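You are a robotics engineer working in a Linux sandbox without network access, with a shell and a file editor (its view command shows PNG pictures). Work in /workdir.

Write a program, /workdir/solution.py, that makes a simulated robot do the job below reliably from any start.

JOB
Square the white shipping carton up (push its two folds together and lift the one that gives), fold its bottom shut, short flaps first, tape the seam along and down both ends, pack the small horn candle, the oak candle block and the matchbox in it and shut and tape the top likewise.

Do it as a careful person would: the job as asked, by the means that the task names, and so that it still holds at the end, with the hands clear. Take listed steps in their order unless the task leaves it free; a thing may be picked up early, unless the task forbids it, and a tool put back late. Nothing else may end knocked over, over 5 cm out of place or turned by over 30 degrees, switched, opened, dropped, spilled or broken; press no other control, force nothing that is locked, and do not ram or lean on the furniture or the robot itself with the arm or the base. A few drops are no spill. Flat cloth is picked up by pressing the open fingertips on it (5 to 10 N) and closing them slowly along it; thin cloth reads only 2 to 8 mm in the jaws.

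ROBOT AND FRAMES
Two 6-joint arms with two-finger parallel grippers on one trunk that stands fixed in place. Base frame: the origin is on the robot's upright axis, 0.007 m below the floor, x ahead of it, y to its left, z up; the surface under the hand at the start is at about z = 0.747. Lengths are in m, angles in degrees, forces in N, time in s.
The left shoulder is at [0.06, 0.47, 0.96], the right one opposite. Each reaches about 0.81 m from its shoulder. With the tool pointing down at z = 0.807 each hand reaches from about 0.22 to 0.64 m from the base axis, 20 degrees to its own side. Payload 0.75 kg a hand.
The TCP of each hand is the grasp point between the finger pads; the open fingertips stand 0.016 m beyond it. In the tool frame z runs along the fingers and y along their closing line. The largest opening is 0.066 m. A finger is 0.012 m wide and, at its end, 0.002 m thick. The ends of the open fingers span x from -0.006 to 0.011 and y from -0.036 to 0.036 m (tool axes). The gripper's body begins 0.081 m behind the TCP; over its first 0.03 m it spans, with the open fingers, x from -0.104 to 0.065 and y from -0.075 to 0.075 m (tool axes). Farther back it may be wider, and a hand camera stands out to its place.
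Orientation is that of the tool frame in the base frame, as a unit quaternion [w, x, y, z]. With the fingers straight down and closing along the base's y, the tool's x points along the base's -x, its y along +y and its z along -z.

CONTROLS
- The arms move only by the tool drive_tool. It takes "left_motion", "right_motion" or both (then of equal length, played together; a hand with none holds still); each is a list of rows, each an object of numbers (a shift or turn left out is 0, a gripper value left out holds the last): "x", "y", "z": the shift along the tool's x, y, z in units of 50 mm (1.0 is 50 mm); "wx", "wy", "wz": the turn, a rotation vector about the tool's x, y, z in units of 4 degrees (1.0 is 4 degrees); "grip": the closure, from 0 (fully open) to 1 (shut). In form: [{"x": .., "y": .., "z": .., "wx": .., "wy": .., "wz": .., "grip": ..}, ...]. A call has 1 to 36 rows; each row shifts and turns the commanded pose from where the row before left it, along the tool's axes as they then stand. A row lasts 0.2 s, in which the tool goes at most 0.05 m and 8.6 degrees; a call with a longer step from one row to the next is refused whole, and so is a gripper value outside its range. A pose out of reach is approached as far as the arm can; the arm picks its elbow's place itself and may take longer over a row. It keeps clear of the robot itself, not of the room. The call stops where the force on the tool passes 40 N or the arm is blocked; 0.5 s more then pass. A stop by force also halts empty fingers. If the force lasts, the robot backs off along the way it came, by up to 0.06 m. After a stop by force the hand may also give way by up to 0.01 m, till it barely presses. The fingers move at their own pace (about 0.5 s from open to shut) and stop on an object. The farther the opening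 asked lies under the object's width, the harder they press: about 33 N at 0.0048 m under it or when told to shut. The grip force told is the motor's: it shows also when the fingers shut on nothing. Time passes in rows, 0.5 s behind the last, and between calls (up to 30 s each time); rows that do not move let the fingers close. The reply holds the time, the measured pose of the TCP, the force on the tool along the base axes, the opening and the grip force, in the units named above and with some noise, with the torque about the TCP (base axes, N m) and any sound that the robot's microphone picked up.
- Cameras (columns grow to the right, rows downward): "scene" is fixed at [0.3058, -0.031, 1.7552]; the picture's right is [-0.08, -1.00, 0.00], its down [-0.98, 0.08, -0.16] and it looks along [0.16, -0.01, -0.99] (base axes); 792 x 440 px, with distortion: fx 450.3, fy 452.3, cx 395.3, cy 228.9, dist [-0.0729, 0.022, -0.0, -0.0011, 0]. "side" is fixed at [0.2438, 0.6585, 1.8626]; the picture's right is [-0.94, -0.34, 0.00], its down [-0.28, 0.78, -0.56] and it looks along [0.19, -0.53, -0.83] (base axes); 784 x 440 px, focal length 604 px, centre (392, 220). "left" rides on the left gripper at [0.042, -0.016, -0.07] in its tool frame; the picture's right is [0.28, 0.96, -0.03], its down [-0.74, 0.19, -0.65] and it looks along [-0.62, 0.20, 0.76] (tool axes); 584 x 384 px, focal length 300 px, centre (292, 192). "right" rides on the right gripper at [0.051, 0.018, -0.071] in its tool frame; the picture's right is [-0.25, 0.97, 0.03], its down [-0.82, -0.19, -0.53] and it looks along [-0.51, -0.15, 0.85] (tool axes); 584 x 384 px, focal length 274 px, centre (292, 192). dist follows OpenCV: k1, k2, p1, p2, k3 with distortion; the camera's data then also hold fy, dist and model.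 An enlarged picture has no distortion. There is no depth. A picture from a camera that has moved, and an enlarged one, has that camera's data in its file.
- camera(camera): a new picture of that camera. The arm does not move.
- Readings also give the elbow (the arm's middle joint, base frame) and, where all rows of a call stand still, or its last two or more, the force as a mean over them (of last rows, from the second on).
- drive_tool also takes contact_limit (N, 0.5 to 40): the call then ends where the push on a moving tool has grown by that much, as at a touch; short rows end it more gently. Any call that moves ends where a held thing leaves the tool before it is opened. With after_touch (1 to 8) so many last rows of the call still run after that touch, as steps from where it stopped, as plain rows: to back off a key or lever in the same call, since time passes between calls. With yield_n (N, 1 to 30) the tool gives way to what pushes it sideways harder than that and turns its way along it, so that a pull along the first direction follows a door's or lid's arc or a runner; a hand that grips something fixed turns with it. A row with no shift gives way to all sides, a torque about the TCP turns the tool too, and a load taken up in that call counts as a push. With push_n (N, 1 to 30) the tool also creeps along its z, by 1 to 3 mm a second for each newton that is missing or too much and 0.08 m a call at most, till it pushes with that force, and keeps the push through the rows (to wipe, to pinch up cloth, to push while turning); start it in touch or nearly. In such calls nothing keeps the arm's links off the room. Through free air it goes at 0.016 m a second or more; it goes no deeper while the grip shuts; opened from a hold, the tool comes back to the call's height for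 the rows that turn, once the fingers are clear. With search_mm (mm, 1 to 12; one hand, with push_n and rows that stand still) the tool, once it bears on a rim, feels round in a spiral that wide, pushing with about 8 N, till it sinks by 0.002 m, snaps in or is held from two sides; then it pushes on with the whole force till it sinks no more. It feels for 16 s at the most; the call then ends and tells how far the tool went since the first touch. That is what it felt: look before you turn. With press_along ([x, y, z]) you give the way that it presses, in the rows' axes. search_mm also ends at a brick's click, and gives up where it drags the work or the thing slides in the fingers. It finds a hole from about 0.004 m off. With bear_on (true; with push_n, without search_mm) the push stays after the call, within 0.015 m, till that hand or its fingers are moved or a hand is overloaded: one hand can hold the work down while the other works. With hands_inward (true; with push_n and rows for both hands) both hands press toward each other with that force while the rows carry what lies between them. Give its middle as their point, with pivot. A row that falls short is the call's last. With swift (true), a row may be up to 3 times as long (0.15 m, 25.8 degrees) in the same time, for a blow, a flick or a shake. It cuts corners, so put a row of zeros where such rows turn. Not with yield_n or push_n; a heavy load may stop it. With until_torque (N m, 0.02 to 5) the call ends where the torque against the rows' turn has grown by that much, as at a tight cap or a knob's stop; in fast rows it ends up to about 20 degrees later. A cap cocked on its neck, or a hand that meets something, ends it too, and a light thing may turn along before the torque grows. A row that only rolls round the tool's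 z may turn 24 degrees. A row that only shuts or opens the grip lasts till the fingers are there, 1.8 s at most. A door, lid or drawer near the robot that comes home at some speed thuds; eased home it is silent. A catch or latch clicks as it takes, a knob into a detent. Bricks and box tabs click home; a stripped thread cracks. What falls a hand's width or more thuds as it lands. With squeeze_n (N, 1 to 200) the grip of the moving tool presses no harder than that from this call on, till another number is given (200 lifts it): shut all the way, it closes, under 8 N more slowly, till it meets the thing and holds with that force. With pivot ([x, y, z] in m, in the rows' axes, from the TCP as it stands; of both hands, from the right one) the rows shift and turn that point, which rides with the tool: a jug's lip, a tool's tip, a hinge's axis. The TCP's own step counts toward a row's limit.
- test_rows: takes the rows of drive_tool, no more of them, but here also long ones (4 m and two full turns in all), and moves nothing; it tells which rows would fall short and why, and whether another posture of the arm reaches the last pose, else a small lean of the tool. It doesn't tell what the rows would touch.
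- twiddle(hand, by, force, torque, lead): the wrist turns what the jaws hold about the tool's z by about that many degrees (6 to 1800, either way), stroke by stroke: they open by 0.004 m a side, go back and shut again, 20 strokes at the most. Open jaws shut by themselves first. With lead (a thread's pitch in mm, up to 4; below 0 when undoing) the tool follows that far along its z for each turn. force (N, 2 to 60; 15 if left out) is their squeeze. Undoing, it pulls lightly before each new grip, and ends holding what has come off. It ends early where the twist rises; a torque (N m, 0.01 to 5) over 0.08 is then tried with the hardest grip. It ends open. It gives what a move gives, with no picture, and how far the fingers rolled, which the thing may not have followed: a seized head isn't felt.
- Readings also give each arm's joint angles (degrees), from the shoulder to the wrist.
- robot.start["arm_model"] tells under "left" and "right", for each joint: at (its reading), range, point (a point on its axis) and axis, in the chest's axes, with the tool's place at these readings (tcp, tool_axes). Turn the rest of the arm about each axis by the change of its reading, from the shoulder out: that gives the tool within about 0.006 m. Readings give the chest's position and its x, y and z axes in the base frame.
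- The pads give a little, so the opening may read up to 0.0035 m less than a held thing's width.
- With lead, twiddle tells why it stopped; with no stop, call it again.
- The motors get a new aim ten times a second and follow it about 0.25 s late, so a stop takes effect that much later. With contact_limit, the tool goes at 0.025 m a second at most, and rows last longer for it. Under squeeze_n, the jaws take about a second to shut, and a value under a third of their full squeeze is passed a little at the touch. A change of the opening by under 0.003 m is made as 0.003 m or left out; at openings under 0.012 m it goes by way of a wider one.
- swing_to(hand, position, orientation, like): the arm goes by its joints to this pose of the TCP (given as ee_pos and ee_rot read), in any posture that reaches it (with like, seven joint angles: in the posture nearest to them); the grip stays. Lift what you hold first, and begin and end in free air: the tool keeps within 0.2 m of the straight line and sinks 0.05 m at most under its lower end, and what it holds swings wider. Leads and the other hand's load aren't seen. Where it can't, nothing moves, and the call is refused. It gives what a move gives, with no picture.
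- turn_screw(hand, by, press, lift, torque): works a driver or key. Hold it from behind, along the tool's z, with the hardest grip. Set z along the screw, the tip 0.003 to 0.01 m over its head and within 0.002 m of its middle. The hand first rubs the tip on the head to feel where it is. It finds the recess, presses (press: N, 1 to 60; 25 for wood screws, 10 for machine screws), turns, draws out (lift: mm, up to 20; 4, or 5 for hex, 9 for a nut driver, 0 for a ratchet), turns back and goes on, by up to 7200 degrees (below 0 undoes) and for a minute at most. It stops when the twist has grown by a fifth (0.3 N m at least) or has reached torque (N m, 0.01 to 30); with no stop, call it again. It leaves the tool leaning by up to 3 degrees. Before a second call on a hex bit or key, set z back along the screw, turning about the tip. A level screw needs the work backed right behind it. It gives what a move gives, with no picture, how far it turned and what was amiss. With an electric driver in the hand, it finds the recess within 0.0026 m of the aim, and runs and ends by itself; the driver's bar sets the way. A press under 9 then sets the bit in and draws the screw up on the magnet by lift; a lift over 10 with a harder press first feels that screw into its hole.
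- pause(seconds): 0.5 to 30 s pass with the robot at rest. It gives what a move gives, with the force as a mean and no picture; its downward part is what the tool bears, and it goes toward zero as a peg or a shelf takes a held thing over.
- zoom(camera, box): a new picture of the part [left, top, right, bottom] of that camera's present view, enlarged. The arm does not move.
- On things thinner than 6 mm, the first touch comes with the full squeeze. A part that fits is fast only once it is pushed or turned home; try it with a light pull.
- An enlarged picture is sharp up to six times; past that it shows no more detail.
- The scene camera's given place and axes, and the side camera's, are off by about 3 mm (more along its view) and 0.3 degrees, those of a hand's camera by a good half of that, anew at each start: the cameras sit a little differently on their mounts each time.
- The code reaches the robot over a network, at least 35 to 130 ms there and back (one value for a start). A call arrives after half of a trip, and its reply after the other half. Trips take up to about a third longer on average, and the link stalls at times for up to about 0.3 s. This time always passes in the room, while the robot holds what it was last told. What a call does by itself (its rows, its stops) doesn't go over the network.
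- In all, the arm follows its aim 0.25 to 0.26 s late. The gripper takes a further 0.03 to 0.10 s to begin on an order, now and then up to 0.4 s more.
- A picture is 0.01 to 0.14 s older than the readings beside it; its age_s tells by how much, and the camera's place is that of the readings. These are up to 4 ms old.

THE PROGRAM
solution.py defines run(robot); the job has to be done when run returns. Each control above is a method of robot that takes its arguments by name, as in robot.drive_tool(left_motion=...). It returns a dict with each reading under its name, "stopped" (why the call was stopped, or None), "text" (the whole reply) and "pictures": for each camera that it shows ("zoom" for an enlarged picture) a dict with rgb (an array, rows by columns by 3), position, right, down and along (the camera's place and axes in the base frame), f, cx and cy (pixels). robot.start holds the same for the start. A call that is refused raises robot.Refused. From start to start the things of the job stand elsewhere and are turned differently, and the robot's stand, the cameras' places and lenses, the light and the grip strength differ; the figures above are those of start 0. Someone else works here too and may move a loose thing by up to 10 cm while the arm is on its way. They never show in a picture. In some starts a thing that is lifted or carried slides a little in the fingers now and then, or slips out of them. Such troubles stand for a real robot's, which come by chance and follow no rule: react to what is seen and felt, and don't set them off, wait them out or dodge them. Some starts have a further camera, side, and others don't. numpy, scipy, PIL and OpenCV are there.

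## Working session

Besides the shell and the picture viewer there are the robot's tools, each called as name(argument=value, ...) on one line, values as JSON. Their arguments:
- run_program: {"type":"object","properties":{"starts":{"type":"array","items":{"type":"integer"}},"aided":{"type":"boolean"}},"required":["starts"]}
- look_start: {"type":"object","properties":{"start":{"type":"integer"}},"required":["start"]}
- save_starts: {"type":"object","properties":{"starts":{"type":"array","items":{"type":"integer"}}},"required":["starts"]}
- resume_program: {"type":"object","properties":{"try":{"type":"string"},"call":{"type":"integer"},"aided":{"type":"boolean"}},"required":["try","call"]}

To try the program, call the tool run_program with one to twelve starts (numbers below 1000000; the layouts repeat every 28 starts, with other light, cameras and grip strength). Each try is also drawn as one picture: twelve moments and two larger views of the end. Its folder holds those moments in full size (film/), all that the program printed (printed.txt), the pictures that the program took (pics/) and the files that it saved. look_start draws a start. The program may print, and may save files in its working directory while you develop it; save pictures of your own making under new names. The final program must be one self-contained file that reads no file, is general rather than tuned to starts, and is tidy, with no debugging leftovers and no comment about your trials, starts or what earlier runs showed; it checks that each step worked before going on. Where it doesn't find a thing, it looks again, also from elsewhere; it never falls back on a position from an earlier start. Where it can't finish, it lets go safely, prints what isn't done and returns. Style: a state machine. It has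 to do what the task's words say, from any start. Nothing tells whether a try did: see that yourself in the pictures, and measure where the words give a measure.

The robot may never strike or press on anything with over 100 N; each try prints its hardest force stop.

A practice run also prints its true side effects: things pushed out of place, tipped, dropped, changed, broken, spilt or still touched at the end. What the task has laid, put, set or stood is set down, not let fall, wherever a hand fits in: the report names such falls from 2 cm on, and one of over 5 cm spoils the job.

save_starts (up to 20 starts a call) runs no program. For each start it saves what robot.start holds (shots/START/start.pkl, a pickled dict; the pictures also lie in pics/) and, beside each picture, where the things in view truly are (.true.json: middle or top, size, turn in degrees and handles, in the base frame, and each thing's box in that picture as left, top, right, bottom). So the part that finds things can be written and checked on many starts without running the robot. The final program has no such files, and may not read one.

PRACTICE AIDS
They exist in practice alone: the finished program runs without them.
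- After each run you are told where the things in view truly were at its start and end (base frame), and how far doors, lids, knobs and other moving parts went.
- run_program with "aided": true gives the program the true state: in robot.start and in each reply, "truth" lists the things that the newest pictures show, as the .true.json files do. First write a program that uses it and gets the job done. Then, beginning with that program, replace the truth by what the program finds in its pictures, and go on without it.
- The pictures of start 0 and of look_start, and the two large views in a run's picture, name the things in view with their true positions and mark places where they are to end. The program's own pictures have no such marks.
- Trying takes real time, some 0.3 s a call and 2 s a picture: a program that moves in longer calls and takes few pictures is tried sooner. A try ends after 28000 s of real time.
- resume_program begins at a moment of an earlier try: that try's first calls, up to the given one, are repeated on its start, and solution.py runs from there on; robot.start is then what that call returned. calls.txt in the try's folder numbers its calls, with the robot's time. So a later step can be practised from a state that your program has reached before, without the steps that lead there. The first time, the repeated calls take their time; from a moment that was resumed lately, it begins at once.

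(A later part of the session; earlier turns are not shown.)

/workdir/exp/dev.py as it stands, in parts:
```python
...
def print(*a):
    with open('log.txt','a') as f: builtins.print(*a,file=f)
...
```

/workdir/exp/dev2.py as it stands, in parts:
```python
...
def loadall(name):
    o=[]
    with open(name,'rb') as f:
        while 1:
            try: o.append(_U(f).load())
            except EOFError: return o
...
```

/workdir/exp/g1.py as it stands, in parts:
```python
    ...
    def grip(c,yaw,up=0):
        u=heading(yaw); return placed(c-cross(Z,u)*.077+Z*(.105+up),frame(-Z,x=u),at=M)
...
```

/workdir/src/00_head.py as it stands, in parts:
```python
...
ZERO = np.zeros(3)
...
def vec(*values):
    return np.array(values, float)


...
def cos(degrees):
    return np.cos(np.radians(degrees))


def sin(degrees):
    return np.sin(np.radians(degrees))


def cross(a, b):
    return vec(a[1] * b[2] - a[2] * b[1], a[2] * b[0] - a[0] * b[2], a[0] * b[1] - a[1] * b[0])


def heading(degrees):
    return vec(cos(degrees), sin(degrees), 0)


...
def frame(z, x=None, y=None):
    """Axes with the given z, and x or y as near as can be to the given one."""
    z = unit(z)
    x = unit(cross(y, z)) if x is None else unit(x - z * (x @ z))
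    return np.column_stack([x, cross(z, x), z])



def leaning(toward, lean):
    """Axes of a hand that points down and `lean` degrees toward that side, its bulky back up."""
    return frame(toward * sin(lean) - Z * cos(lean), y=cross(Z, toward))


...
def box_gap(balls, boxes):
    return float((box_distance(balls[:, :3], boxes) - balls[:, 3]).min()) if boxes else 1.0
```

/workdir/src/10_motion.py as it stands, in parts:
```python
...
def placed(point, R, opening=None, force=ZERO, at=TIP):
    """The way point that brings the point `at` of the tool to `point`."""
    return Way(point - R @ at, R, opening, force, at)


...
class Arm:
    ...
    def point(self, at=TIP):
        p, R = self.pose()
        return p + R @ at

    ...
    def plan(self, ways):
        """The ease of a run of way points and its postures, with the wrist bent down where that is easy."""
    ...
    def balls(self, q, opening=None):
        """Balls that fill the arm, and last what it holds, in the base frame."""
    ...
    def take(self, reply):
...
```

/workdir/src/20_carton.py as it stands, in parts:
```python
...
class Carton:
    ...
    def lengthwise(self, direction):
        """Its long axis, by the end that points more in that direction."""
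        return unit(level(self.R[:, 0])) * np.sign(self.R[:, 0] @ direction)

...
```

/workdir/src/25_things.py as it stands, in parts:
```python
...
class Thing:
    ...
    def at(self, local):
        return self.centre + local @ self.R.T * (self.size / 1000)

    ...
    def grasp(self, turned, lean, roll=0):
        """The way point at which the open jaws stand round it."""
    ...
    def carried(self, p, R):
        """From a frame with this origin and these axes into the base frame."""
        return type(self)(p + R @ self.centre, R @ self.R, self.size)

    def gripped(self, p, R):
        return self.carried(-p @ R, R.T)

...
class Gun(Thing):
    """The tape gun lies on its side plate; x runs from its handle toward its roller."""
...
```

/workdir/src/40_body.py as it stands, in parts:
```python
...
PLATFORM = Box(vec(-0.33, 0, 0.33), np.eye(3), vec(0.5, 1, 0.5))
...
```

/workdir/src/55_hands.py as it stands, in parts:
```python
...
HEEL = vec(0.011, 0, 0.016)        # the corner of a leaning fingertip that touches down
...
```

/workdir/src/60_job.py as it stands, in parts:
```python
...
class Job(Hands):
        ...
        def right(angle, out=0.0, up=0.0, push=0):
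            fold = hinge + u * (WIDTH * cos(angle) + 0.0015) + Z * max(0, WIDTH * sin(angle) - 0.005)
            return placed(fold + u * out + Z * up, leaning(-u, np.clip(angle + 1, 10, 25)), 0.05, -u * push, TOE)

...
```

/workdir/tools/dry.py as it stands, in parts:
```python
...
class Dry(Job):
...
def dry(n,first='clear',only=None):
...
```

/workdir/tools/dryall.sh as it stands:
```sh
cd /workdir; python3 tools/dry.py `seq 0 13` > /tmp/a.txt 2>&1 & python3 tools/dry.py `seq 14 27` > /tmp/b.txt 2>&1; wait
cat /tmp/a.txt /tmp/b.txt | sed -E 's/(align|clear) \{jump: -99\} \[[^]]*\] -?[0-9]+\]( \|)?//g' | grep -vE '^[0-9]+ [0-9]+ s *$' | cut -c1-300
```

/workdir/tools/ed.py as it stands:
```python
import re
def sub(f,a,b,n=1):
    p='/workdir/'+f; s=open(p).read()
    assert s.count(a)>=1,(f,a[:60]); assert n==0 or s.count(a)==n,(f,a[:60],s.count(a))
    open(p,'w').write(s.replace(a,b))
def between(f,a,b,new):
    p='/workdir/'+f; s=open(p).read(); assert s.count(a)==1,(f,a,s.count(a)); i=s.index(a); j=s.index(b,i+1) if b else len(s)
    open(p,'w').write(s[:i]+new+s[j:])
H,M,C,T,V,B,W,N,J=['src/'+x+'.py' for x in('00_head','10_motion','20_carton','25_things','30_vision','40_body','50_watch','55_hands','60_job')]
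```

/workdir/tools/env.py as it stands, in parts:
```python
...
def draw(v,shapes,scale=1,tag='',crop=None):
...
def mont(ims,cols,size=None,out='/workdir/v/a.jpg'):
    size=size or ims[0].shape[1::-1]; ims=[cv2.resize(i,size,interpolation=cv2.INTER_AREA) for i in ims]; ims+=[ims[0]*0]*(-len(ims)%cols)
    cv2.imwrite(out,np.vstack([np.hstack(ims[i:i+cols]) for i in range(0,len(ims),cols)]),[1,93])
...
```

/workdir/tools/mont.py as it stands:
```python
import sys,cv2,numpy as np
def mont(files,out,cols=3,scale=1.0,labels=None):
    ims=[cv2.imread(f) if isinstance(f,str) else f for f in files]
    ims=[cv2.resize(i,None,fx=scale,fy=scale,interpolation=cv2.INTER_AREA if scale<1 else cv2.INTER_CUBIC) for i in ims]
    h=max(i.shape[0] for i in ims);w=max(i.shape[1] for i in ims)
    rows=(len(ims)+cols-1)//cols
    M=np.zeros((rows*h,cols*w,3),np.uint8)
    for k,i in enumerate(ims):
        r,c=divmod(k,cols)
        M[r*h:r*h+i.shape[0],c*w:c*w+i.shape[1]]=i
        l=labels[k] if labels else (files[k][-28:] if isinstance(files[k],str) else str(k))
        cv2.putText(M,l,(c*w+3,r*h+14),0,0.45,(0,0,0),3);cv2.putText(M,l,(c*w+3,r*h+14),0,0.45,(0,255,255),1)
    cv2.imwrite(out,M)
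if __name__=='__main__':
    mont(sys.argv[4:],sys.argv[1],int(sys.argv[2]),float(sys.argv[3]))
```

run_program(starts=[114,121,115,120], aided=true)

```text
start 114: the program ran to its end; ended at 569 s after 301 calls; force stops 0; side effects: none; picture: runs/048_start114/film.png
truly, at the start (base frame, m): white shipping carton middle [0.461, 0.027, 0.739], turned -88.0 degrees; small horn candle middle [0.392, 0.221, 0.75], turned 119.0 degrees; white shipping carton inside top [0.417, 0.026, 0.815], turned -88.0 degrees; oak candle block middle [0.59, 0.253, 0.756], turned 78.0 degrees; matchbox middle [0.576, 0.166, 0.747], turned 165.0 degrees; white shipping carton back bottom flap middle [0.377, -0.126, 0.748], turned to 0.0 degrees (shut 90.0, open 0.0); folded blue t-shirt middle [0.436, 0.414, 0.768], turned -83.0 degrees; white shipping carton front bottom flap middle [0.372, 0.024, 0.739], turned to 0.0 degrees (shut 90.0, open 0.0); white shipping carton left bottom flap middle [0.375, 0.059, 0.745], turned to 0.0 degrees (shut 90.0, open 0.0); white shipping carton back wall middle [0.466, -0.123, 0.748], turned to 178.0 degrees (shut 90.0, open 0.0); folded blue t-shirt middle [0.446, 0.419, 0.747], turned -86.0 degrees; white shipping carton left wall middle [0.46, 0.062, 0.745], turned to 2.0 degrees (shut 90.0, open 0.0); white shipping carton back top flap middle [0.554, -0.12, 0.748], turned to 0.0 degrees (shut 90.0, open 0.0); white shipping carton front top flap middle [0.55, 0.03, 0.739], turned to 0.0 degrees (shut 90.0, open 0.0); white shipping carton left top flap middle [0.545, 0.065, 0.745], turned to 0.0 degrees (shut 90.0, open 0.0); white shipping carton right top flap middle [0.552, -0.155, 0.741], turned to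 -0.0 degrees (shut 90.0, open 0.0)
truly, at the end (base frame, m): white shipping carton middle [0.452, 0.023, 0.789], turned 5.0 degrees; small horn candle middle [0.456, 0.637, 0.75], turned 88.0 degrees; white shipping carton inside top [0.459, -0.053, 0.745], turned 5.0 degrees; oak candle block middle [0.591, 0.254, 0.756], turned 78.0 degrees; matchbox middle [0.622, 0.639, 0.747], turned -180.0 degrees; white shipping carton left top flap middle [0.352, -0.064, 0.874], turned to 1.4 degrees (shut 90.0, open 0.0); white shipping carton back top flap middle [0.473, -0.13, 0.878], turned to -1.0 degrees (shut 90.0, open 0.0); white shipping carton left wall middle [0.351, -0.064, 0.789], turned to 87.4 degrees (shut 90.0, open 0.0); white shipping carton back wall middle [0.473, -0.129, 0.789], turned to 92.6 degrees (shut 90.0, open 0.0); white shipping carton left bottom flap middle [0.389, -0.059, 0.743], turned to 90.0 degrees (shut 90.0, open 0.0); white shipping carton front top flap middle [0.452, 0.023, 0.878], turned to -0.5 degrees (shut 90.0, open 0.0); white shipping carton back bottom flap middle [0.469, -0.091, 0.739], turned to 90.3 degrees (shut 90.0, open 0.0); white shipping carton front bottom flap middle [0.455, -0.015, 0.739], turned to 90.2 degrees (shut 90.0, open 0.0); white shipping carton right top flap middle [0.573, -0.042, 0.874], turned to 0.1 degrees (shut 90.0, open 0.0); white shipping carton right bottom flap middle [0.536, -0.048, 0.743], turned to 90.0 degrees (shut 90.0, open 0.0); white shipping carton right wall middle [0.573, -0.043, 0.789], turned to 87.4 degrees (shut 90.0, open 0.0)
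truly, parts that move: white shipping carton back bottom flap turns from 90 (shut) to 0 (open) degrees: 0 at the start, -7.3 to 90.3 on the way, 90.3 at the end; white shipping carton front bottom flap turns from 90 (shut) to 0 (open) degrees: 0 at the start, -1.5 to 90.3 on the way, 90.2 at the end; white shipping carton left bottom flap turns from 90 (shut) to 0 (open) degrees: 0 at the start, -0.6 to 148.6 on the way, 90 at the end; white shipping carton back wall turns from 90 (shut) to 0 (open) degrees: 178 at the start, 45 to 178 on the way, 92.6 at the end; white shipping carton left wall turns from 90 (shut) to 0 (open) degrees: 2 at the start, 2 to 135 on the way, 87.4 at the end; white shipping carton back top flap turns from 90 (shut) to 0 (open) degrees: 0 at the start, -2.1 to 4.4 on the way, -1 at the end; white shipping carton front top flap turns from 90 (shut) to 0 (open) degrees: 0 at the start, -1.7 to 2.2 on the way, -0.5 at the end; white shipping carton left top flap turns from 90 (shut) to 0 (open) degrees: 0 at the start, -0.6 to 11.8 on the way, 1.4 at the end

start 121: the program ran to its end; ended at 411 s after 235 calls; force stops 0; side effects: none; picture: runs/048_start121/film.png
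truly, at the start (base frame, m): white shipping carton middle [0.458, -0.079, 0.733], turned -102.0 degrees; small horn candle middle [0.353, 0.104, 0.745], turned 84.0 degrees; white shipping carton inside top [0.414, -0.07, 0.81], turned -102.0 degrees; oak candle block middle [0.477, 0.131, 0.751], turned -123.0 degrees; matchbox middle [0.627, 0.124, 0.743], turned 179.0 degrees; white shipping carton back bottom flap middle [0.34, -0.207, 0.743], turned to 0.0 degrees (shut 90.0, open 0.0); white shipping carton front bottom flap middle [0.371, -0.061, 0.733], turned to 0.0 degrees (shut 90.0, open 0.0); white shipping carton left bottom flap middle [0.382, -0.027, 0.74], turned to 0.0 degrees (shut 90.0, open 0.0); white shipping carton right bottom flap middle [0.336, -0.242, 0.736], turned to -0.0 degrees (shut 90.0, open 0.0); white shipping carton back wall middle [0.427, -0.226, 0.743], turned to 178.0 degrees (shut 90.0, open 0.0); white shipping carton left wall middle [0.465, -0.045, 0.74], turned to 2.0 degrees (shut 90.0, open 0.0); white shipping carton back top flap middle [0.514, -0.244, 0.743], turned to 0.0 degrees (shut 90.0, open 0.0); white shipping carton front top flap middle [0.544, -0.097, 0.733], turned to 0.0 degrees (shut 90.0, open 0.0); white shipping carton left top flap middle [0.548, -0.062, 0.74], turned to 0.0 degrees (shut 90.0, open 0.0); folded blue t-shirt middle [0.437, 0.318, 0.763], turned -93.0 degrees; folded blue t-shirt middle [0.447, 0.321, 0.742], turned -95.0 degrees
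truly, at the end (base frame, m): white shipping carton middle [0.374, -0.168, 0.858], turned -18.0 degrees; small horn candle middle [0.462, 0.578, 0.745], turned 89.0 degrees; white shipping carton inside top [0.398, -0.095, 0.903], turned -18.0 degrees; oak candle block middle [0.502, 0.683, 0.751], turned -90.0 degrees; matchbox middle [0.623, 0.534, 0.743], turned 180.0 degrees; white shipping carton front bottom flap middle [0.384, -0.139, 0.932], turned to 53.2 degrees (shut 90.0, open 0.0); white shipping carton right bottom flap middle [0.472, -0.118, 0.905], turned to 90.3 degrees (shut 90.0, open 0.0); white shipping carton right wall middle [0.507, -0.131, 0.858], turned to 87.4 degrees (shut 90.0, open 0.0); white shipping carton back bottom flap middle [0.419, -0.053, 0.932], turned to 53.2 degrees (shut 90.0, open 0.0); white shipping carton left bottom flap middle [0.331, -0.074, 0.905], turned to 90.0 degrees (shut 90.0, open 0.0); white shipping carton front top flap middle [0.374, -0.167, 0.769], turned to 0.2 degrees (shut 90.0, open 0.0); white shipping carton right top flap middle [0.507, -0.131, 0.773], turned to 0.1 degrees (shut 90.0, open 0.0); white shipping carton left wall middle [0.295, -0.06, 0.858], turned to 87.4 degrees (shut 90.0, open 0.0); white shipping carton back wall middle [0.429, -0.024, 0.858], turned to 92.6 degrees (shut 90.0, open 0.0); white shipping carton left top flap middle [0.295, -0.06, 0.773], turned to -0.5 degrees (shut 90.0, open 0.0); white shipping carton back top flap middle [0.428, -0.025, 0.769], turned to 1.3 degrees (shut 90.0, open 0.0)
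truly, parts that move: white shipping carton back bottom flap turns from 90 (shut) to 0 (open) degrees: 0 at the start, -7 to 90.3 on the way, 53.2 at the end; white shipping carton front bottom flap turns from 90 (shut) to 0 (open) degrees: 0 at the start, -0.5 to 90.3 on the way, 53.2 at the end; white shipping carton left bottom flap turns from 90 (shut) to 0 (open) degrees: 0 at the start, -0.6 to 148.2 on the way, 90 at the end; white shipping carton right bottom flap turns from 90 (shut) to 0 (open) degrees: -0 at the start, -0.4 to 148.8 on the way, 90.3 at the end; white shipping carton back wall turns from 90 (shut) to 0 (open) degrees: 178 at the start, 45 to 178 on the way, 92.6 at the end; white shipping carton left wall turns from 90 (shut) to 0 (open) degrees: 2 at the start, 2 to 135 on the way, 87.4 at the end; white shipping carton back top flap turns from 90 (shut) to 0 (open) degrees: 0 at the start, 0 to 1.5 on the way, 1.3 at the end; white shipping carton front top flap turns from 90 (shut) to 0 (open) degrees: 0 at the start, 0 to 2.2 on the way, 0.2 at the end

start 115: the program ran to its end; ended at 628 s after 348 calls; force stops 0; side effects: none; picture: runs/048_start115/film.png
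truly, at the start (base frame, m): white shipping carton middle [0.401, -0.091, 0.747], turned -67.0 degrees; small horn candle middle [0.372, 0.076, 0.759], turned 115.0 degrees; white shipping carton inside top [0.36, -0.109, 0.824], turned -67.0 degrees; oak candle block middle [0.522, 0.054, 0.764], turned -68.0 degrees; matchbox middle [0.597, -0.052, 0.757], turned 46.0 degrees; white shipping carton left wall middle [0.388, -0.059, 0.754], turned to 2.0 degrees (shut 90.0, open 0.0); white shipping carton left top flap middle [0.466, -0.026, 0.754], turned to 0.0 degrees (shut 90.0, open 0.0); white shipping carton left bottom flap middle [0.309, -0.092, 0.754], turned to 0.0 degrees (shut 90.0, open 0.0); folded blue t-shirt middle [0.405, 0.274, 0.777], turned -85.0 degrees; white shipping carton front top flap middle [0.483, -0.057, 0.747], turned to 0.0 degrees (shut 90.0, open 0.0); white shipping carton back bottom flap middle [0.377, -0.264, 0.757], turned to 0.0 degrees (shut 90.0, open 0.0); folded blue t-shirt middle [0.414, 0.279, 0.756], turned -88.0 degrees; white shipping carton front bottom flap middle [0.319, -0.126, 0.747], turned to 0.0 degrees (shut 90.0, open 0.0); white shipping carton back wall middle [0.459, -0.23, 0.757], turned to 178.0 degrees (shut 90.0, open 0.0); white shipping carton back top flap middle [0.541, -0.196, 0.757], turned to 0.0 degrees (shut 90.0, open 0.0); blue t-shirt middle [0.682, 0.283, 0.777], its own corners (two of the hem, then the upper outer ends) [[0.76, 0.293, 0.747], [0.689, 0.28, 0.747], [0.626, 0.378, 0.747], [0.741, 0.21, 0.747]], the middle of its top edge [0.597, 0.3, 0.751], 20% lying open
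truly, at the end (base frame, m): white shipping carton middle [0.378, -0.191, 0.872], turned -24.0 degrees; small horn candle middle [0.471, 0.583, 0.759], turned 63.0 degrees; white shipping carton inside top [0.41, -0.121, 0.917], turned -24.0 degrees; oak candle block middle [0.554, 0.64, 0.764], turned -90.0 degrees; matchbox middle [0.624, 0.514, 0.757], turned 0.0 degrees; white shipping carton left bottom flap middle [0.345, -0.093, 0.919], turned to 90.6 degrees (shut 90.0, open 0.0); white shipping carton front bottom flap middle [0.394, -0.156, 0.923], turned to 90.3 degrees (shut 90.0, open 0.0); white shipping carton back bottom flap middle [0.432, -0.088, 0.923], turned to 90.3 degrees (shut 90.0, open 0.0); white shipping carton left wall middle [0.311, -0.076, 0.872], turned to 87.4 degrees (shut 90.0, open 0.0); white shipping carton back wall middle [0.447, -0.053, 0.872], turned to 92.6 degrees (shut 90.0, open 0.0); white shipping carton right bottom flap middle [0.481, -0.151, 0.919], turned to 90.2 degrees (shut 90.0, open 0.0); white shipping carton left top flap middle [0.312, -0.077, 0.787], turned to 1.5 degrees (shut 90.0, open 0.0); white shipping carton right wall middle [0.515, -0.168, 0.872], turned to 87.4 degrees (shut 90.0, open 0.0); white shipping carton back top flap middle [0.447, -0.054, 0.783], turned to 0.4 degrees (shut 90.0, open 0.0); white shipping carton front top flap middle [0.379, -0.19, 0.783], turned to 0.5 degrees (shut 90.0, open 0.0); folded blue t-shirt middle [0.405, 0.274, 0.777], turned -85.0 degrees
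truly, parts that move: white shipping carton left wall turns from 90 (shut) to 0 (open) degrees: 2 at the start, 2 to 135 on the way, 87.4 at the end; white shipping carton left top flap turns from 90 (shut) to 0 (open) degrees: 0 at the start, -0.6 to 8 on the way, 1.5 at the end; white shipping carton left bottom flap turns from 90 (shut) to 0 (open) degrees: 0 at the start, -5.5 to 149.3 on the way, 90.6 at the end; white shipping carton front top flap turns from 90 (shut) to 0 (open) degrees: 0 at the start, -1.9 to 2.2 on the way, 0.5 at the end; white shipping carton back bottom flap turns from 90 (shut) to 0 (open) degrees: 0 at the start, -7.8 to 90.3 on the way, 90.3 at the end; white shipping carton front bottom flap turns from 90 (shut) to 0 (open) degrees: 0 at the start, -4.8 to 90.3 on the way, 90.3 at the end; white shipping carton back wall turns from 90 (shut) to 0 (open) degrees: 178 at the start, 45 to 178 on the way, 92.6 at the end; white shipping carton back top flap turns from 90 (shut) to 0 (open) degrees: 0 at the start, 0 to 10 on the way, 0.4 at the end

start 120: the program ran to its end; ended at 461 s after 249 calls; force stops 1, the hardest at 40 N; side effects: order gun is still touched; picture: runs/048_start120/film.png
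truly, at the start (base frame, m): white shipping carton middle [0.45, -0.018, 0.737], turned -100.0 degrees; small horn candle middle [0.33, 0.202, 0.748], turned 118.0 degrees; white shipping carton inside top [0.406, -0.01, 0.814], turned -100.0 degrees; oak candle block middle [0.478, 0.188, 0.753], turned -82.0 degrees; matchbox middle [0.685, 0.206, 0.746], turned 58.0 degrees; white shipping carton left bottom flap middle [0.373, 0.031, 0.743], turned to 0.0 degrees (shut 90.0, open 0.0); folded blue t-shirt middle [0.4, 0.404, 0.766], turned -88.0 degrees; white shipping carton left wall middle [0.456, 0.016, 0.743], turned to 2.0 degrees (shut 90.0, open 0.0); white shipping carton front bottom flap middle [0.363, -0.002, 0.737], turned to 0.0 degrees (shut 90.0, open 0.0); folded blue t-shirt middle [0.41, 0.408, 0.745], turned -90.0 degrees; white shipping carton back bottom flap middle [0.336, -0.15, 0.746], turned to 0.0 degrees (shut 90.0, open 0.0); white shipping carton left top flap middle [0.54, 0.002, 0.743], turned to 0.0 degrees (shut 90.0, open 0.0); white shipping carton back wall middle [0.424, -0.166, 0.746], turned to 178.0 degrees (shut 90.0, open 0.0); white shipping carton front top flap middle [0.538, -0.034, 0.737], turned to 0.0 degrees (shut 90.0, open 0.0); white shipping carton back top flap middle [0.511, -0.181, 0.746], turned to 0.0 degrees (shut 90.0, open 0.0); blue t-shirt middle [0.677, 0.4, 0.767], its own corners (two of the hem, then the upper outer ends) [[0.756, 0.406, 0.737], [0.684, 0.396, 0.736], [0.626, 0.497, 0.736], [0.733, 0.324, 0.736]], the middle of its top edge [0.593, 0.421, 0.74], 20% lying open
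truly, at the end (base frame, m): white shipping carton middle [0.373, -0.165, 0.862], turned -19.0 degrees; small horn candle middle [0.46, 0.638, 0.748], turned 89.0 degrees; white shipping carton inside top [0.397, -0.093, 0.906], turned -19.0 degrees; oak candle block middle [0.623, 0.657, 0.753], turned -91.0 degrees; matchbox middle [0.506, 0.744, 0.746], turned 21.0 degrees; red tape gun middle [0.471, -0.378, 0.764], turned 60.0 degrees; white shipping carton back bottom flap middle [0.418, -0.051, 0.935], turned to 53.2 degrees (shut 90.0, open 0.0); white shipping carton left bottom flap middle [0.33, -0.072, 0.908], turned to 90.1 degrees (shut 90.0, open 0.0); white shipping carton front bottom flap middle [0.382, -0.136, 0.935], turned to 53.2 degrees (shut 90.0, open 0.0); white shipping carton front top flap middle [0.373, -0.165, 0.773], turned to 0.2 degrees (shut 90.0, open 0.0); white shipping carton left wall middle [0.295, -0.058, 0.862], turned to 87.4 degrees (shut 90.0, open 0.0); white shipping carton back wall middle [0.428, -0.022, 0.862], turned to 92.6 degrees (shut 90.0, open 0.0); white shipping carton right bottom flap middle [0.471, -0.116, 0.908], turned to 90.0 degrees (shut 90.0, open 0.0); white shipping carton right top flap middle [0.506, -0.13, 0.777], turned to 0.0 degrees (shut 90.0, open 0.0); white shipping carton right wall middle [0.506, -0.13, 0.862], turned to 87.4 degrees (shut 90.0, open 0.0); white shipping carton left top flap middle [0.294, -0.058, 0.777], turned to -0.5 degrees (shut 90.0, open 0.0)
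truly, parts that move: white shipping carton left bottom flap turns from 90 (shut) to 0 (open) degrees: 0 at the start, -1.2 to 148.5 on the way, 90.1 at the end; white shipping carton left wall turns from 90 (shut) to 0 (open) degrees: 2 at the start, 2 to 135 on the way, 87.4 at the end; white shipping carton front bottom flap turns from 90 (shut) to 0 (open) degrees: 0 at the start, -1.4 to 90.3 on the way, 53.2 at the end; white shipping carton back bottom flap turns from 90 (shut) to 0 (open) degrees: 0 at the start, -7 to 90.3 on the way, 53.2 at the end; white shipping carton left top flap turns from 90 (shut) to 0 (open) degrees: 0 at the start, -0.5 to 0 on the way, -0.5 at the end; white shipping carton back wall turns from 90 (shut) to 0 (open) degrees: 178 at the start, 45 to 178 on the way, 92.6 at the end; white shipping carton front top flap turns from 90 (shut) to 0 (open) degrees: 0 at the start, 0 to 2.2 on the way, 0.2 at the end; white shipping carton back top flap turns from 90 (shut) to 0 (open) degrees: 0 at the start, 0 to 5.1 on the way, 1.5 at the end
```

```bash
cd /workdir; cat runs/048_start114/log.txt | cut -c1-210; for s in 121 115 120; do echo == $s; sed -n '/ tape$/,$p' runs/048_start$s/log.txt | cut -c1-230; done
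```

```text
0 t0 take_stock
58 t90 flat [461 -44 742] y-88 th2 [0 0 0 0 0 0 0 0] off [-2  4 -1] table 0.7353 ['scene', 'side']
64 t127 clear
76 t153 clear
89 t178 clear
89 t178 align
89 t178 open_up
112 t236  see [462 -42 775] y-88 th28 [0 0 0 0 0 0 0 0] 0.83/261 d[0 0 0] r[0 0 0] c0 f[1 0 0 0]
112 t236 stand_up
127 t258  see [368 -91 891] y-85 th37 [ 0  0 -1  0  1  0  0 -1] 0.73/134 d[0 1 2] r[0 0 0] c-1 f[ 0  1 -2 -1]
137 t268  see [375 -84 862] y-85 th37 [ 0  0 -1  0  1  0  0 -1] 0.73/254 d[0 0 0] r[0 0 0] c-0 f[1 0 0 1]
137 t268 square
161 t303  see [401 -42 862] y-89 th89 [ 0  0 -1  0  1  0  1 -1] 0.73/249 d[0 0 0] r[0 0 0] c-0 f[1 1 0 1]
161 t303 fold_short
181 t348  see [401 -42 862] y-89 th88 [-2 90 -1 90  1  0  1 -1] 0.69/294 d[0 0 0] r[0 0 0] c-0 f[1 0 0 0]
181 t348 fold_long
201 t375  see [431 -75 862] y-18 th87 [-1 90 -1 90  1  0  1  0] 0.66/262 d[0 0 0] r[0 0 0] c0 f[1 0 0 1]
221 t416  see [432 -76 862] y-18 th87 [53 90 53 90  1  0  1  0] 0.59/294 d[0 0 1] r[0 0 0] c0 f[1 2 1 1]
221 t416 tape
224 t422   close Gun [ 475 -311  737] -9 [3.9 0.8 1.3] y-0.2 k0.999
238 t446  gun {'name': 'red tape gun', 'centre': [0.616, -0.14, 1.102], 'size': [0.307, 0.125, 0.058], 'yaw': -17.0, 'tilt': 90, 'foot_top_z': [0.944, 1.26], 'handles': [[0.592, -0.132, 1.194]], 'at': 238}
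  ! 250 heard: rip
  ! 251 heard: rip, rip
  ! 255 heard: rip, rip, rip
  ! 257 heard: rip, rip
  ! 258 heard: snap
271 t517  see [432 -73 862] y-19 th87 [90 90 90 90  0  0  2  0] 0.40/295 d[-1  0  1] r[0 0 0] c0 f[-8 -5 10  2]
271 t517 turn_over
271 t517   tight -1 [45, 0.44, -0.05, 10]
  ! 291 right hand out of reach, approached as far as the arm can: row 3 (row 3: the arm would meet the robot's body; short by 0.009 m and 0.0 degrees)
293 t562 TROUBLE a pose was out of reach ['move', 'play']
  ! 299 right hand out of reach, approached as far as the arm can: row 1 (row 1: the arm would meet the robot's body; short by 0.006 m and 0.0 degrees)
rm: s[1:] + s[-1:] * rest for arm, s in steps.items()}, **options)
    ~~~~~~~~~^^^^^^^^^^^^^^^^^^^^^^^^^^^^^^^^^^^^^^^^^^^^^^^^^^^^^^^^^^^^^^^^^^^^^
  File "solution.py", line 1104, in play
    raise Trouble(reply['stopped'] or 'a pose was out of reach')
<run_path>.Trouble: a pose was out of reach

300 t569 END
== 121
229 t403 tape
  ! 230 right hand out of reach, approached as far as the arm can: row 13 (row 13: the arm can't take that pose from this posture; short by 0.027 m and 5.0 degrees)
232 t408 TROUBLE a pose was out of reach ['pick', 'approach', 'reach', 'travel', 'sweep', 'play']
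ove({arm: backed(arm.way, 0.03, Z * 0.03)}, 0.06)
    ~~~~~~~~~^^^^^^^^^^^^^^^^^^^^^^^^^^^^^^^^^^^^^^^^^^^^^^
  File "solution.py", line 1038, in move
    raise Trouble('the %s hand cannot reach %s' % (arm.name, np.round(way.p, 3)))
<run_path>.Trouble: the left hand cannot reach [0.322 0.033 1.175]

235 t411 END
== 115
260 t480 tape
263 t487   close Gun [ 517 -509  747] -22 [3.4 1.2 0.8] y-0.1 k1.000
277 t510  gun {'name': 'red tape gun', 'centre': [0.579, -0.155, 1.109], 'size': [0.307, 0.125, 0.058], 'yaw': -10.0, 'tilt': 91, 'foot_top_z': [0.951, 1.268], 'handles': [[0.554, -0.148, 1.201]], 'at': 277}
  ! 290 heard: rip, rip
  ! 294 heard: rip, rip, rip
  ! 296 heard: rip
  ! 297 heard: snap
310 t583  see [398 -87 873] y-19 th87 [90 90 90 91  0  0  2 -1] 0.41/313 d[-1  0  0] r[0 0 0] c0 f[-9 -8 10 -5]
310 t583 turn_over
322 t600 TROUBLE the flap is not in the jaws ['pinch']
335 t616  see [ 414 -120  873] y-24 th87 [90 90 90 91  0  0  0  2] 0.44/288 d[0 0 0] r[0 0 0] c0 f[-9  0 10  1]
335 t616 turn_over
335 t616   tight -90 [30, 0.44, -0.05, 10]
335 t616 TROUBLE the work is out of reach ['approach']
348 t628  see [ 414 -120  873] y-24 th87 [90 90 90 91  0  0  0  2] 0.39/312 d[0 0 0] r[1 0 0] c0 f[-9 -6 10 -8]
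348 t628 END
== 120
237 t446 tape
240 t452   close Gun [ 433 -429  735] 42 [ 4.6 10.9  0.4] y-10.8 k1.001
STOPPED 244 456.6 stopped in row 4 (right hand): the force on the tool passed its limit at 40 N (the readings are from after the stop); the commande
246 t458 TROUBLE stopped in row 4 (right hand): the force on the tool passed its limit at 40 N (the readings are from after the stop); the commanded pose is now the me ['pick', 'descend', 'move', 'play']
ove({arm: backed(arm.way, 0.03, Z * 0.03)}, 0.06)
    ~~~~~~~~~^^^^^^^^^^^^^^^^^^^^^^^^^^^^^^^^^^^^^^^^^^^^^^
  File "solution.py", line 1038, in move
    raise Trouble('the %s hand cannot reach %s' % (arm.name, np.round(way.p, 3)))
<run_path>.Trouble: the left hand cannot reach [0.317 0.031 1.174]

249 t461 END
```

```bash
cd /workdir && cat > /tmp/v.py <<'E'
exec(open('/workdir/tools/env.py').read())
ims=[]
for s in (114,115):
    S=[x for x in loadall(f'/workdir/runs/048_start{s}/sights.pkl') if x[0]=='tape' and x[1]=='see'][0]
    ims+=[draw(v,[S[4]]) for v in S[2]][:3]
mont(ims,3,(520,342))
E
python3 /tmp/v.py
```

```text
(no output)
```

View /workdir/v/a.jpg

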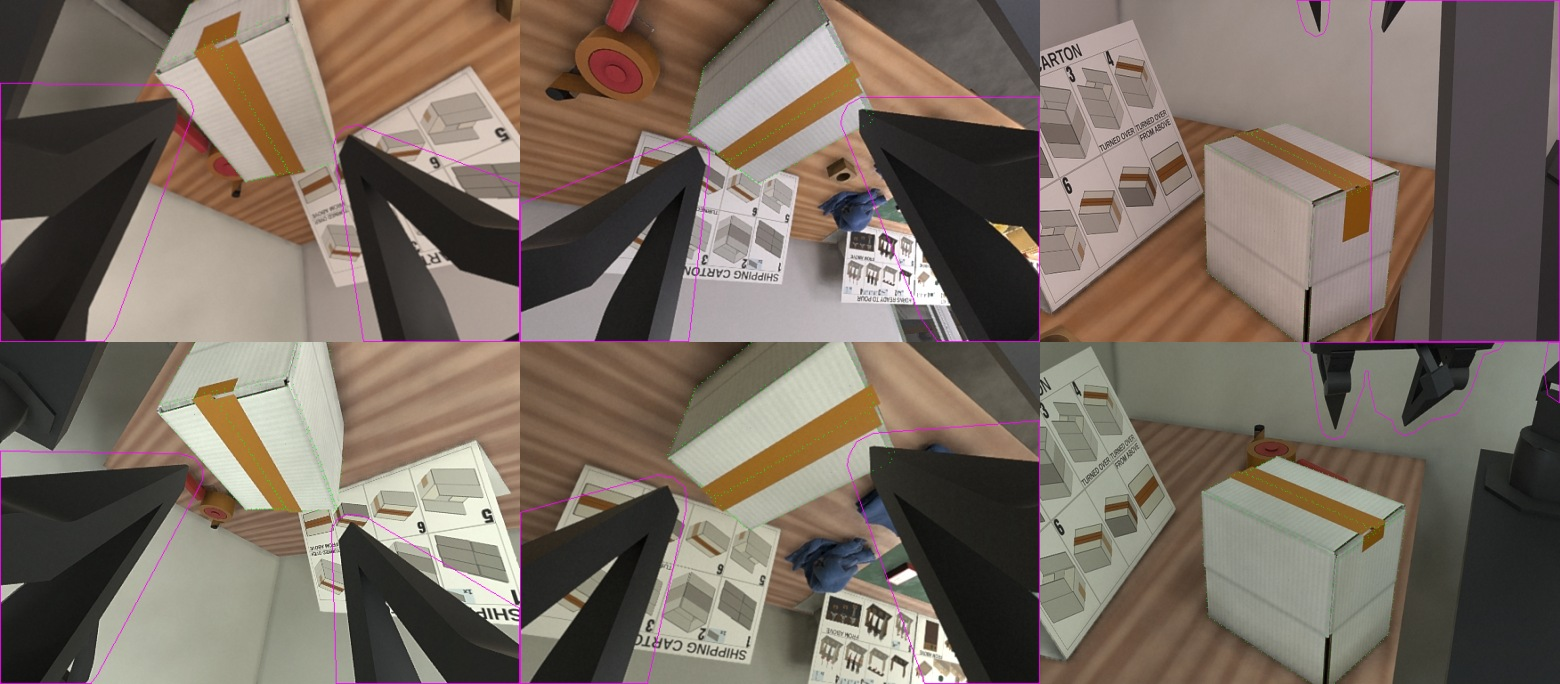

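```bash
cd /workdir && cat > tools/tapelog.py <<'E'
exec(open('/workdir/tools/env.py').read())
for run in sys.argv[1:]:
    L=loadall(f'/workdir/runs/{run}/rec.pkl')
    for views,g0,g,(p,R),t,off,C in loadall(f'/workdir/runs/{run}/guns.pkl'):
        arm=[a for a,_,_ in views[0].postures][1]; u=C.lengthwise(X); F=np.array([u,cross(Z,u),Z]); print(run,'w',arm.width)
        for i in range(t['at']+1,min(len(L),t['at']+34)):
            if L[i][0]!='drive_tool': continue
            p0=arm.read.copy(); arm.take(L[i][2])
            if np.abs(p0-arm.read).max()<.003: continue
            r=F@(arm.point(g.at(Gun.roller+Z*29))-C.lid)
            print(i,(r*1e3).round(1),'F',(F@arm.force).round(),'T',(F@arm.torque).round(2),[l for l in L[i][2]['text'].split('\n') if 'heard' in l])
            if r[2]>.09: break
E
python3 tools/tapelog.py 048_start114 048_start115; cat > /tmp/v.py <<'E'
exec(open('/workdir/tools/env.py').read())
ims=[]
for s in (114,115):
    views,g0,g,(p,R),t,off,C=loadall(f'/workdir/runs/048_start{s}/guns.pkl')[0]; G=g.carried(p,R)
    print((G.at(vec(42,17,29))-off-t['centre'])@G.R*1e3,(vec(*t['handles'][0])+off-G.centre)@G.R*1e3)
    ims+=[draw(v,[G]) for v in views][:3]
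mont(ims,3,(520,342))
E
python3 /tmp/v.py
```

```text
048_start114 w 0.0218
248 [145.4  -0.8 -66.1] F [1. 2. 2.] T [-0.19  0.12  0.02] []
249 [145.4   0.9 -64.9] F [12.  9. -4.] T [-0.15  0.03  0.14] []
250 [120.1   4.6  -7.7] F [-12. -15. -11.] T [ 0.22 -0.8   0.02] ['heard: rip']
251 [44.8 -1.3  9.7] F [9. 8. 5.] T [0.02 0.19 0.16] ['heard: rip, rip']
252 [41.2 -0.2  9.9] F [8. 9. 5.] T [0.03 0.18 0.01] []
254 [40.4 -0.1  9.7] F [8. 8. 6.] T [-0.32  0.21  0.03] []
255 [-101.2    2.9   21. ] F [ 1.  4. -8.] T [ 0.14  0.01 -0.13] ['heard: rip, rip, rip']
256 [-145.5    4.3   -4.7] F [ 4. -8. -6.] T [0.12 0.26 0.1 ] []
257 [-116.2    2.5  -35.6] F [ -5.   2. -12.] T [0.23 0.8  0.01] ['heard: rip, rip']
258 [-99.3   3.1 111.6] F [-2.  1. -9.] T [-0.08  0.17 -0.24] ['heard: snap']
048_start115 w 0.0218
287 [146.7  -1.5 -64.8] F [1. 1. 0.] T [-0.15  0.15  0.03] []
288 [146.1  -0.4 -64.2] F [18. 13. -2.] T [-0.19  0.14  0.04] []
289 [118.5   3.9  -7.1] F [-10. -13. -10.] T [ 0.18 -0.68  0.  ] []
290 [46.7 -1.9 10.8] F [8. 7. 6.] T [0.03 0.03 0.14] ['heard: rip, rip']
291 [41.3  0.  10.5] F [6. 7. 6.] T [0.04 0.16 0.  ] []
294 [-98.8  -1.2  19. ] F [  1.   1. -10.] T [0.04 0.04 0.04] ['heard: rip, rip, rip']
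295 [-140.3   -2.5   -4.8] F [ 5. -8. -6.] T [0.08 0.28 0.07] []
296 [-109.9   -7.2  -35.1] F [ -4.   0. -11.] T [0.18 0.8  0.13] ['heard: rip']
297 [-96.9  -3.5 109.2] F [ -1.   0. -10.] T [ 0.17  0.22 -0.04] ['heard: snap']
[ 1.7551 -1.2921 -2.0887] [-53.691    1.4236  30.7572]
[ 1.1383  0.2752 -0.1459] [-52.9841  -1.4042  30.9877]
```

View /workdir/v/a.jpg

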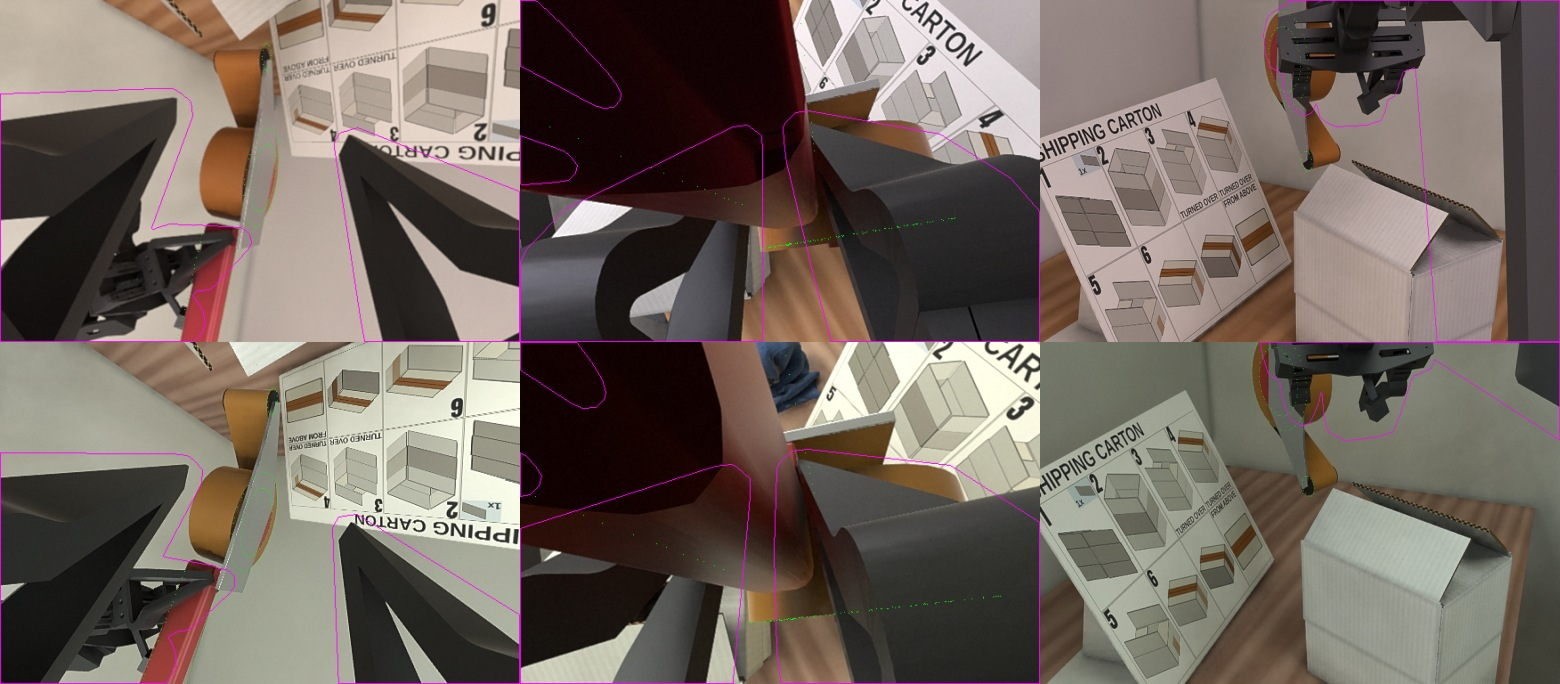

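```bash
cd /workdir && cat > /tmp/d.py <<'E'
exec(open('/workdir/tools/env.py').read())
for s,I in((114,(248,250,251,256,257,258)),(115,(287,289,290,295,296,297))):
    L=loadall(f'/workdir/runs/048_start{s}/rec.pkl')
    print([(L[i][2]['right_width'],L[i][2]['right_gripper_force']) for i in I]); print([(np.round(vec(*L[i][2]['left_ee_pos'])*1e3).astype(int).tolist(),round(L[i][2]['left_ft_force'][2])) for i in I])
E
python3 /tmp/d.py; ls runs/048_start115/film; python3 tools/mont.py v/a.jpg 2 0.55 runs/048_start115/film/*end* runs/048_start114/film/*end* 2>&1 | tail -1
```

```text
[(0.0218, 32.2), (0.0219, 32.3), (0.0218, 31.5), (0.0218, 32.0), (0.0224, 32.2), (0.0224, 32.0)]
[([401, -56, 932], 23), ([401, -56, 932], 23), ([401, -56, 932], 23), ([462, -17, 948], 21), ([462, -17, 948], 20), ([462, -17, 948], 21)]
[(0.0218, 25.0), (0.0221, 24.8), (0.0218, 25.2), (0.0218, 24.9), (0.0238, 25.2), (0.0238, 25.3)]
[([353, -83, 944], 22), ([353, -83, 944], 23), ([353, -83, 944], 22), ([414, -39, 939], 18), ([414, -39, 939], 20), ([414, -39, 939], 18)]
00_0s.png
01_25s.png
02_49s.png
03_67s.png
04_106s.png
05_143s.png
06_182s.png
07_250s.png
08_320s.png
09_421s.png
10_530s.png
11_628s.png
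```

```bash
cd /workdir && cat > /tmp/d3.py <<'E'
__name__='x'; exec(open('/workdir/tools/dry.py').read())
j=Dry(9); j.things={}; j.ground.heaps=j.ground.heaps[:0]; left,right=j.arms; g=Gun(ZERO,np.eye(3)); right.grip=g.gripped(*g.grasp(0,38)[:2])
for yaw in(-18,-26,-34,-42):
  for x,y in((.4,-.09),(.4,-.06),(.43,-.09),(.43,-.06)):
    o=[]
    for h in(.179,.105):
        u,a=heading(yaw),heading(yaw+90); lid=vec(x,y,.74+h)
        def roller(x,z,tilt): return placed(lid+(u*x+Z*z)/1000,frame(-a,x=-Z*cos(tilt)-u*sin(tilt))@right.grip.R.T,0,ZERO,right.grip.at(Gun.roller+Z*29))
        def el(w,arm=right):
            e,p=arm.plan([w]); return (round(e),round(np.degrees(p[0][2])),round(1e3*box_gap(arm.balls(p[0],.02)[7:],[PLATFORM]))) if p else (-90,0,0)
        best=[max([t for t in range(-10,46,2) if el(roller(126,z,t))[1]>=50 and el(roller(126,z,t))[0]>0],default=-99) for z in(-60,-5)]
        o+=[best,[el(roller(-126,-60,t))[::2] for t in(-50,-60)],el(placed(lid+a*.09+Z*.06,leaning(-a,65),0,at=HEEL),left)[0],el(placed(lid+a*.052,leaning(-a,55),0,at=HEEL),left)[0]]
    print(yaw,x,y,*o)
E
python3 /tmp/d3.py
```

```text
-18 0.4 -0.09 [14, 8] [(38, 79), (48, 68)] 27 21 [20, 16] [(40, 33), (40, 22)] 21 15
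-18 0.4 -0.06 [12, 4] [(38, 79), (45, 68)] 31 25 [16, 14] [(39, 33), (36, 22)] 24 18
-18 0.43 -0.09 [6, 0] [(34, 100), (45, 86)] 20 14 [12, 8] [(36, 61), (40, 26)] 16 10
-18 0.43 -0.06 [4, -4] [(34, 100), (44, 86)] 25 20 [10, 6] [(36, 61), (37, 26)] 20 14
-26 0.4 -0.09 [28, 20] [(42, 84), (42, 73)] 14 11 [32, 30] [(41, 43), (33, 26)] 13 8
-26 0.4 -0.06 [24, 16] [(39, 84), (38, 73)] 21 18 [30, 26] [(37, 43), (29, 26)] 17 12
-26 0.43 -0.09 [16, 10] [(41, 107), (43, 93)] -3 -7 [22, 18] [(41, 61), (33, 26)] 5 -1
-26 0.43 -0.06 [14, 6] [(38, 107), (38, 93)] 8 7 [20, 16] [(37, 61), (30, 26)] 11 6
-34 0.4 -0.09 [44, 42] [(38, 92), (34, 82)] -90 -90 [44, 44] [(34, 55), (26, 26)] -7 -90
-34 0.4 -0.06 [44, 40] [(34, 92), (29, 82)] -2 3 [44, 44] [(29, 55), (21, 26)] 6 4
-34 0.43 -0.09 [34, 26] [(37, 117), (34, 100)] -90 -90 [38, 36] [(34, 61), (26, 26)] -90 -90
-34 0.43 -0.06 [32, 22] [(33, 117), (29, 100)] -90 -90 [36, 34] [(29, 61), (21, 26)] -90 -90
-42 0.4 -0.09 [44, 44] [(32, 103), (24, 93)] -90 -90 [44, 44] [(26, 61), (17, 26)] -90 -90
-42 0.4 -0.06 [44, 44] [(26, 103), (18, 93)] -90 -90 [44, 44] [(20, 61), (11, 26)] -90 -90
-42 0.43 -0.09 [44, 44] [(32, 130), (25, 100)] -90 -90 [44, 44] [(26, 61), (18, 26)] -90 -90
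-42 0.43 -0.06 [44, 44] [(26, 130), (18, 100)] -90 -90 [44, 44] [(20, 61), (12, 26)] -90 -90
```

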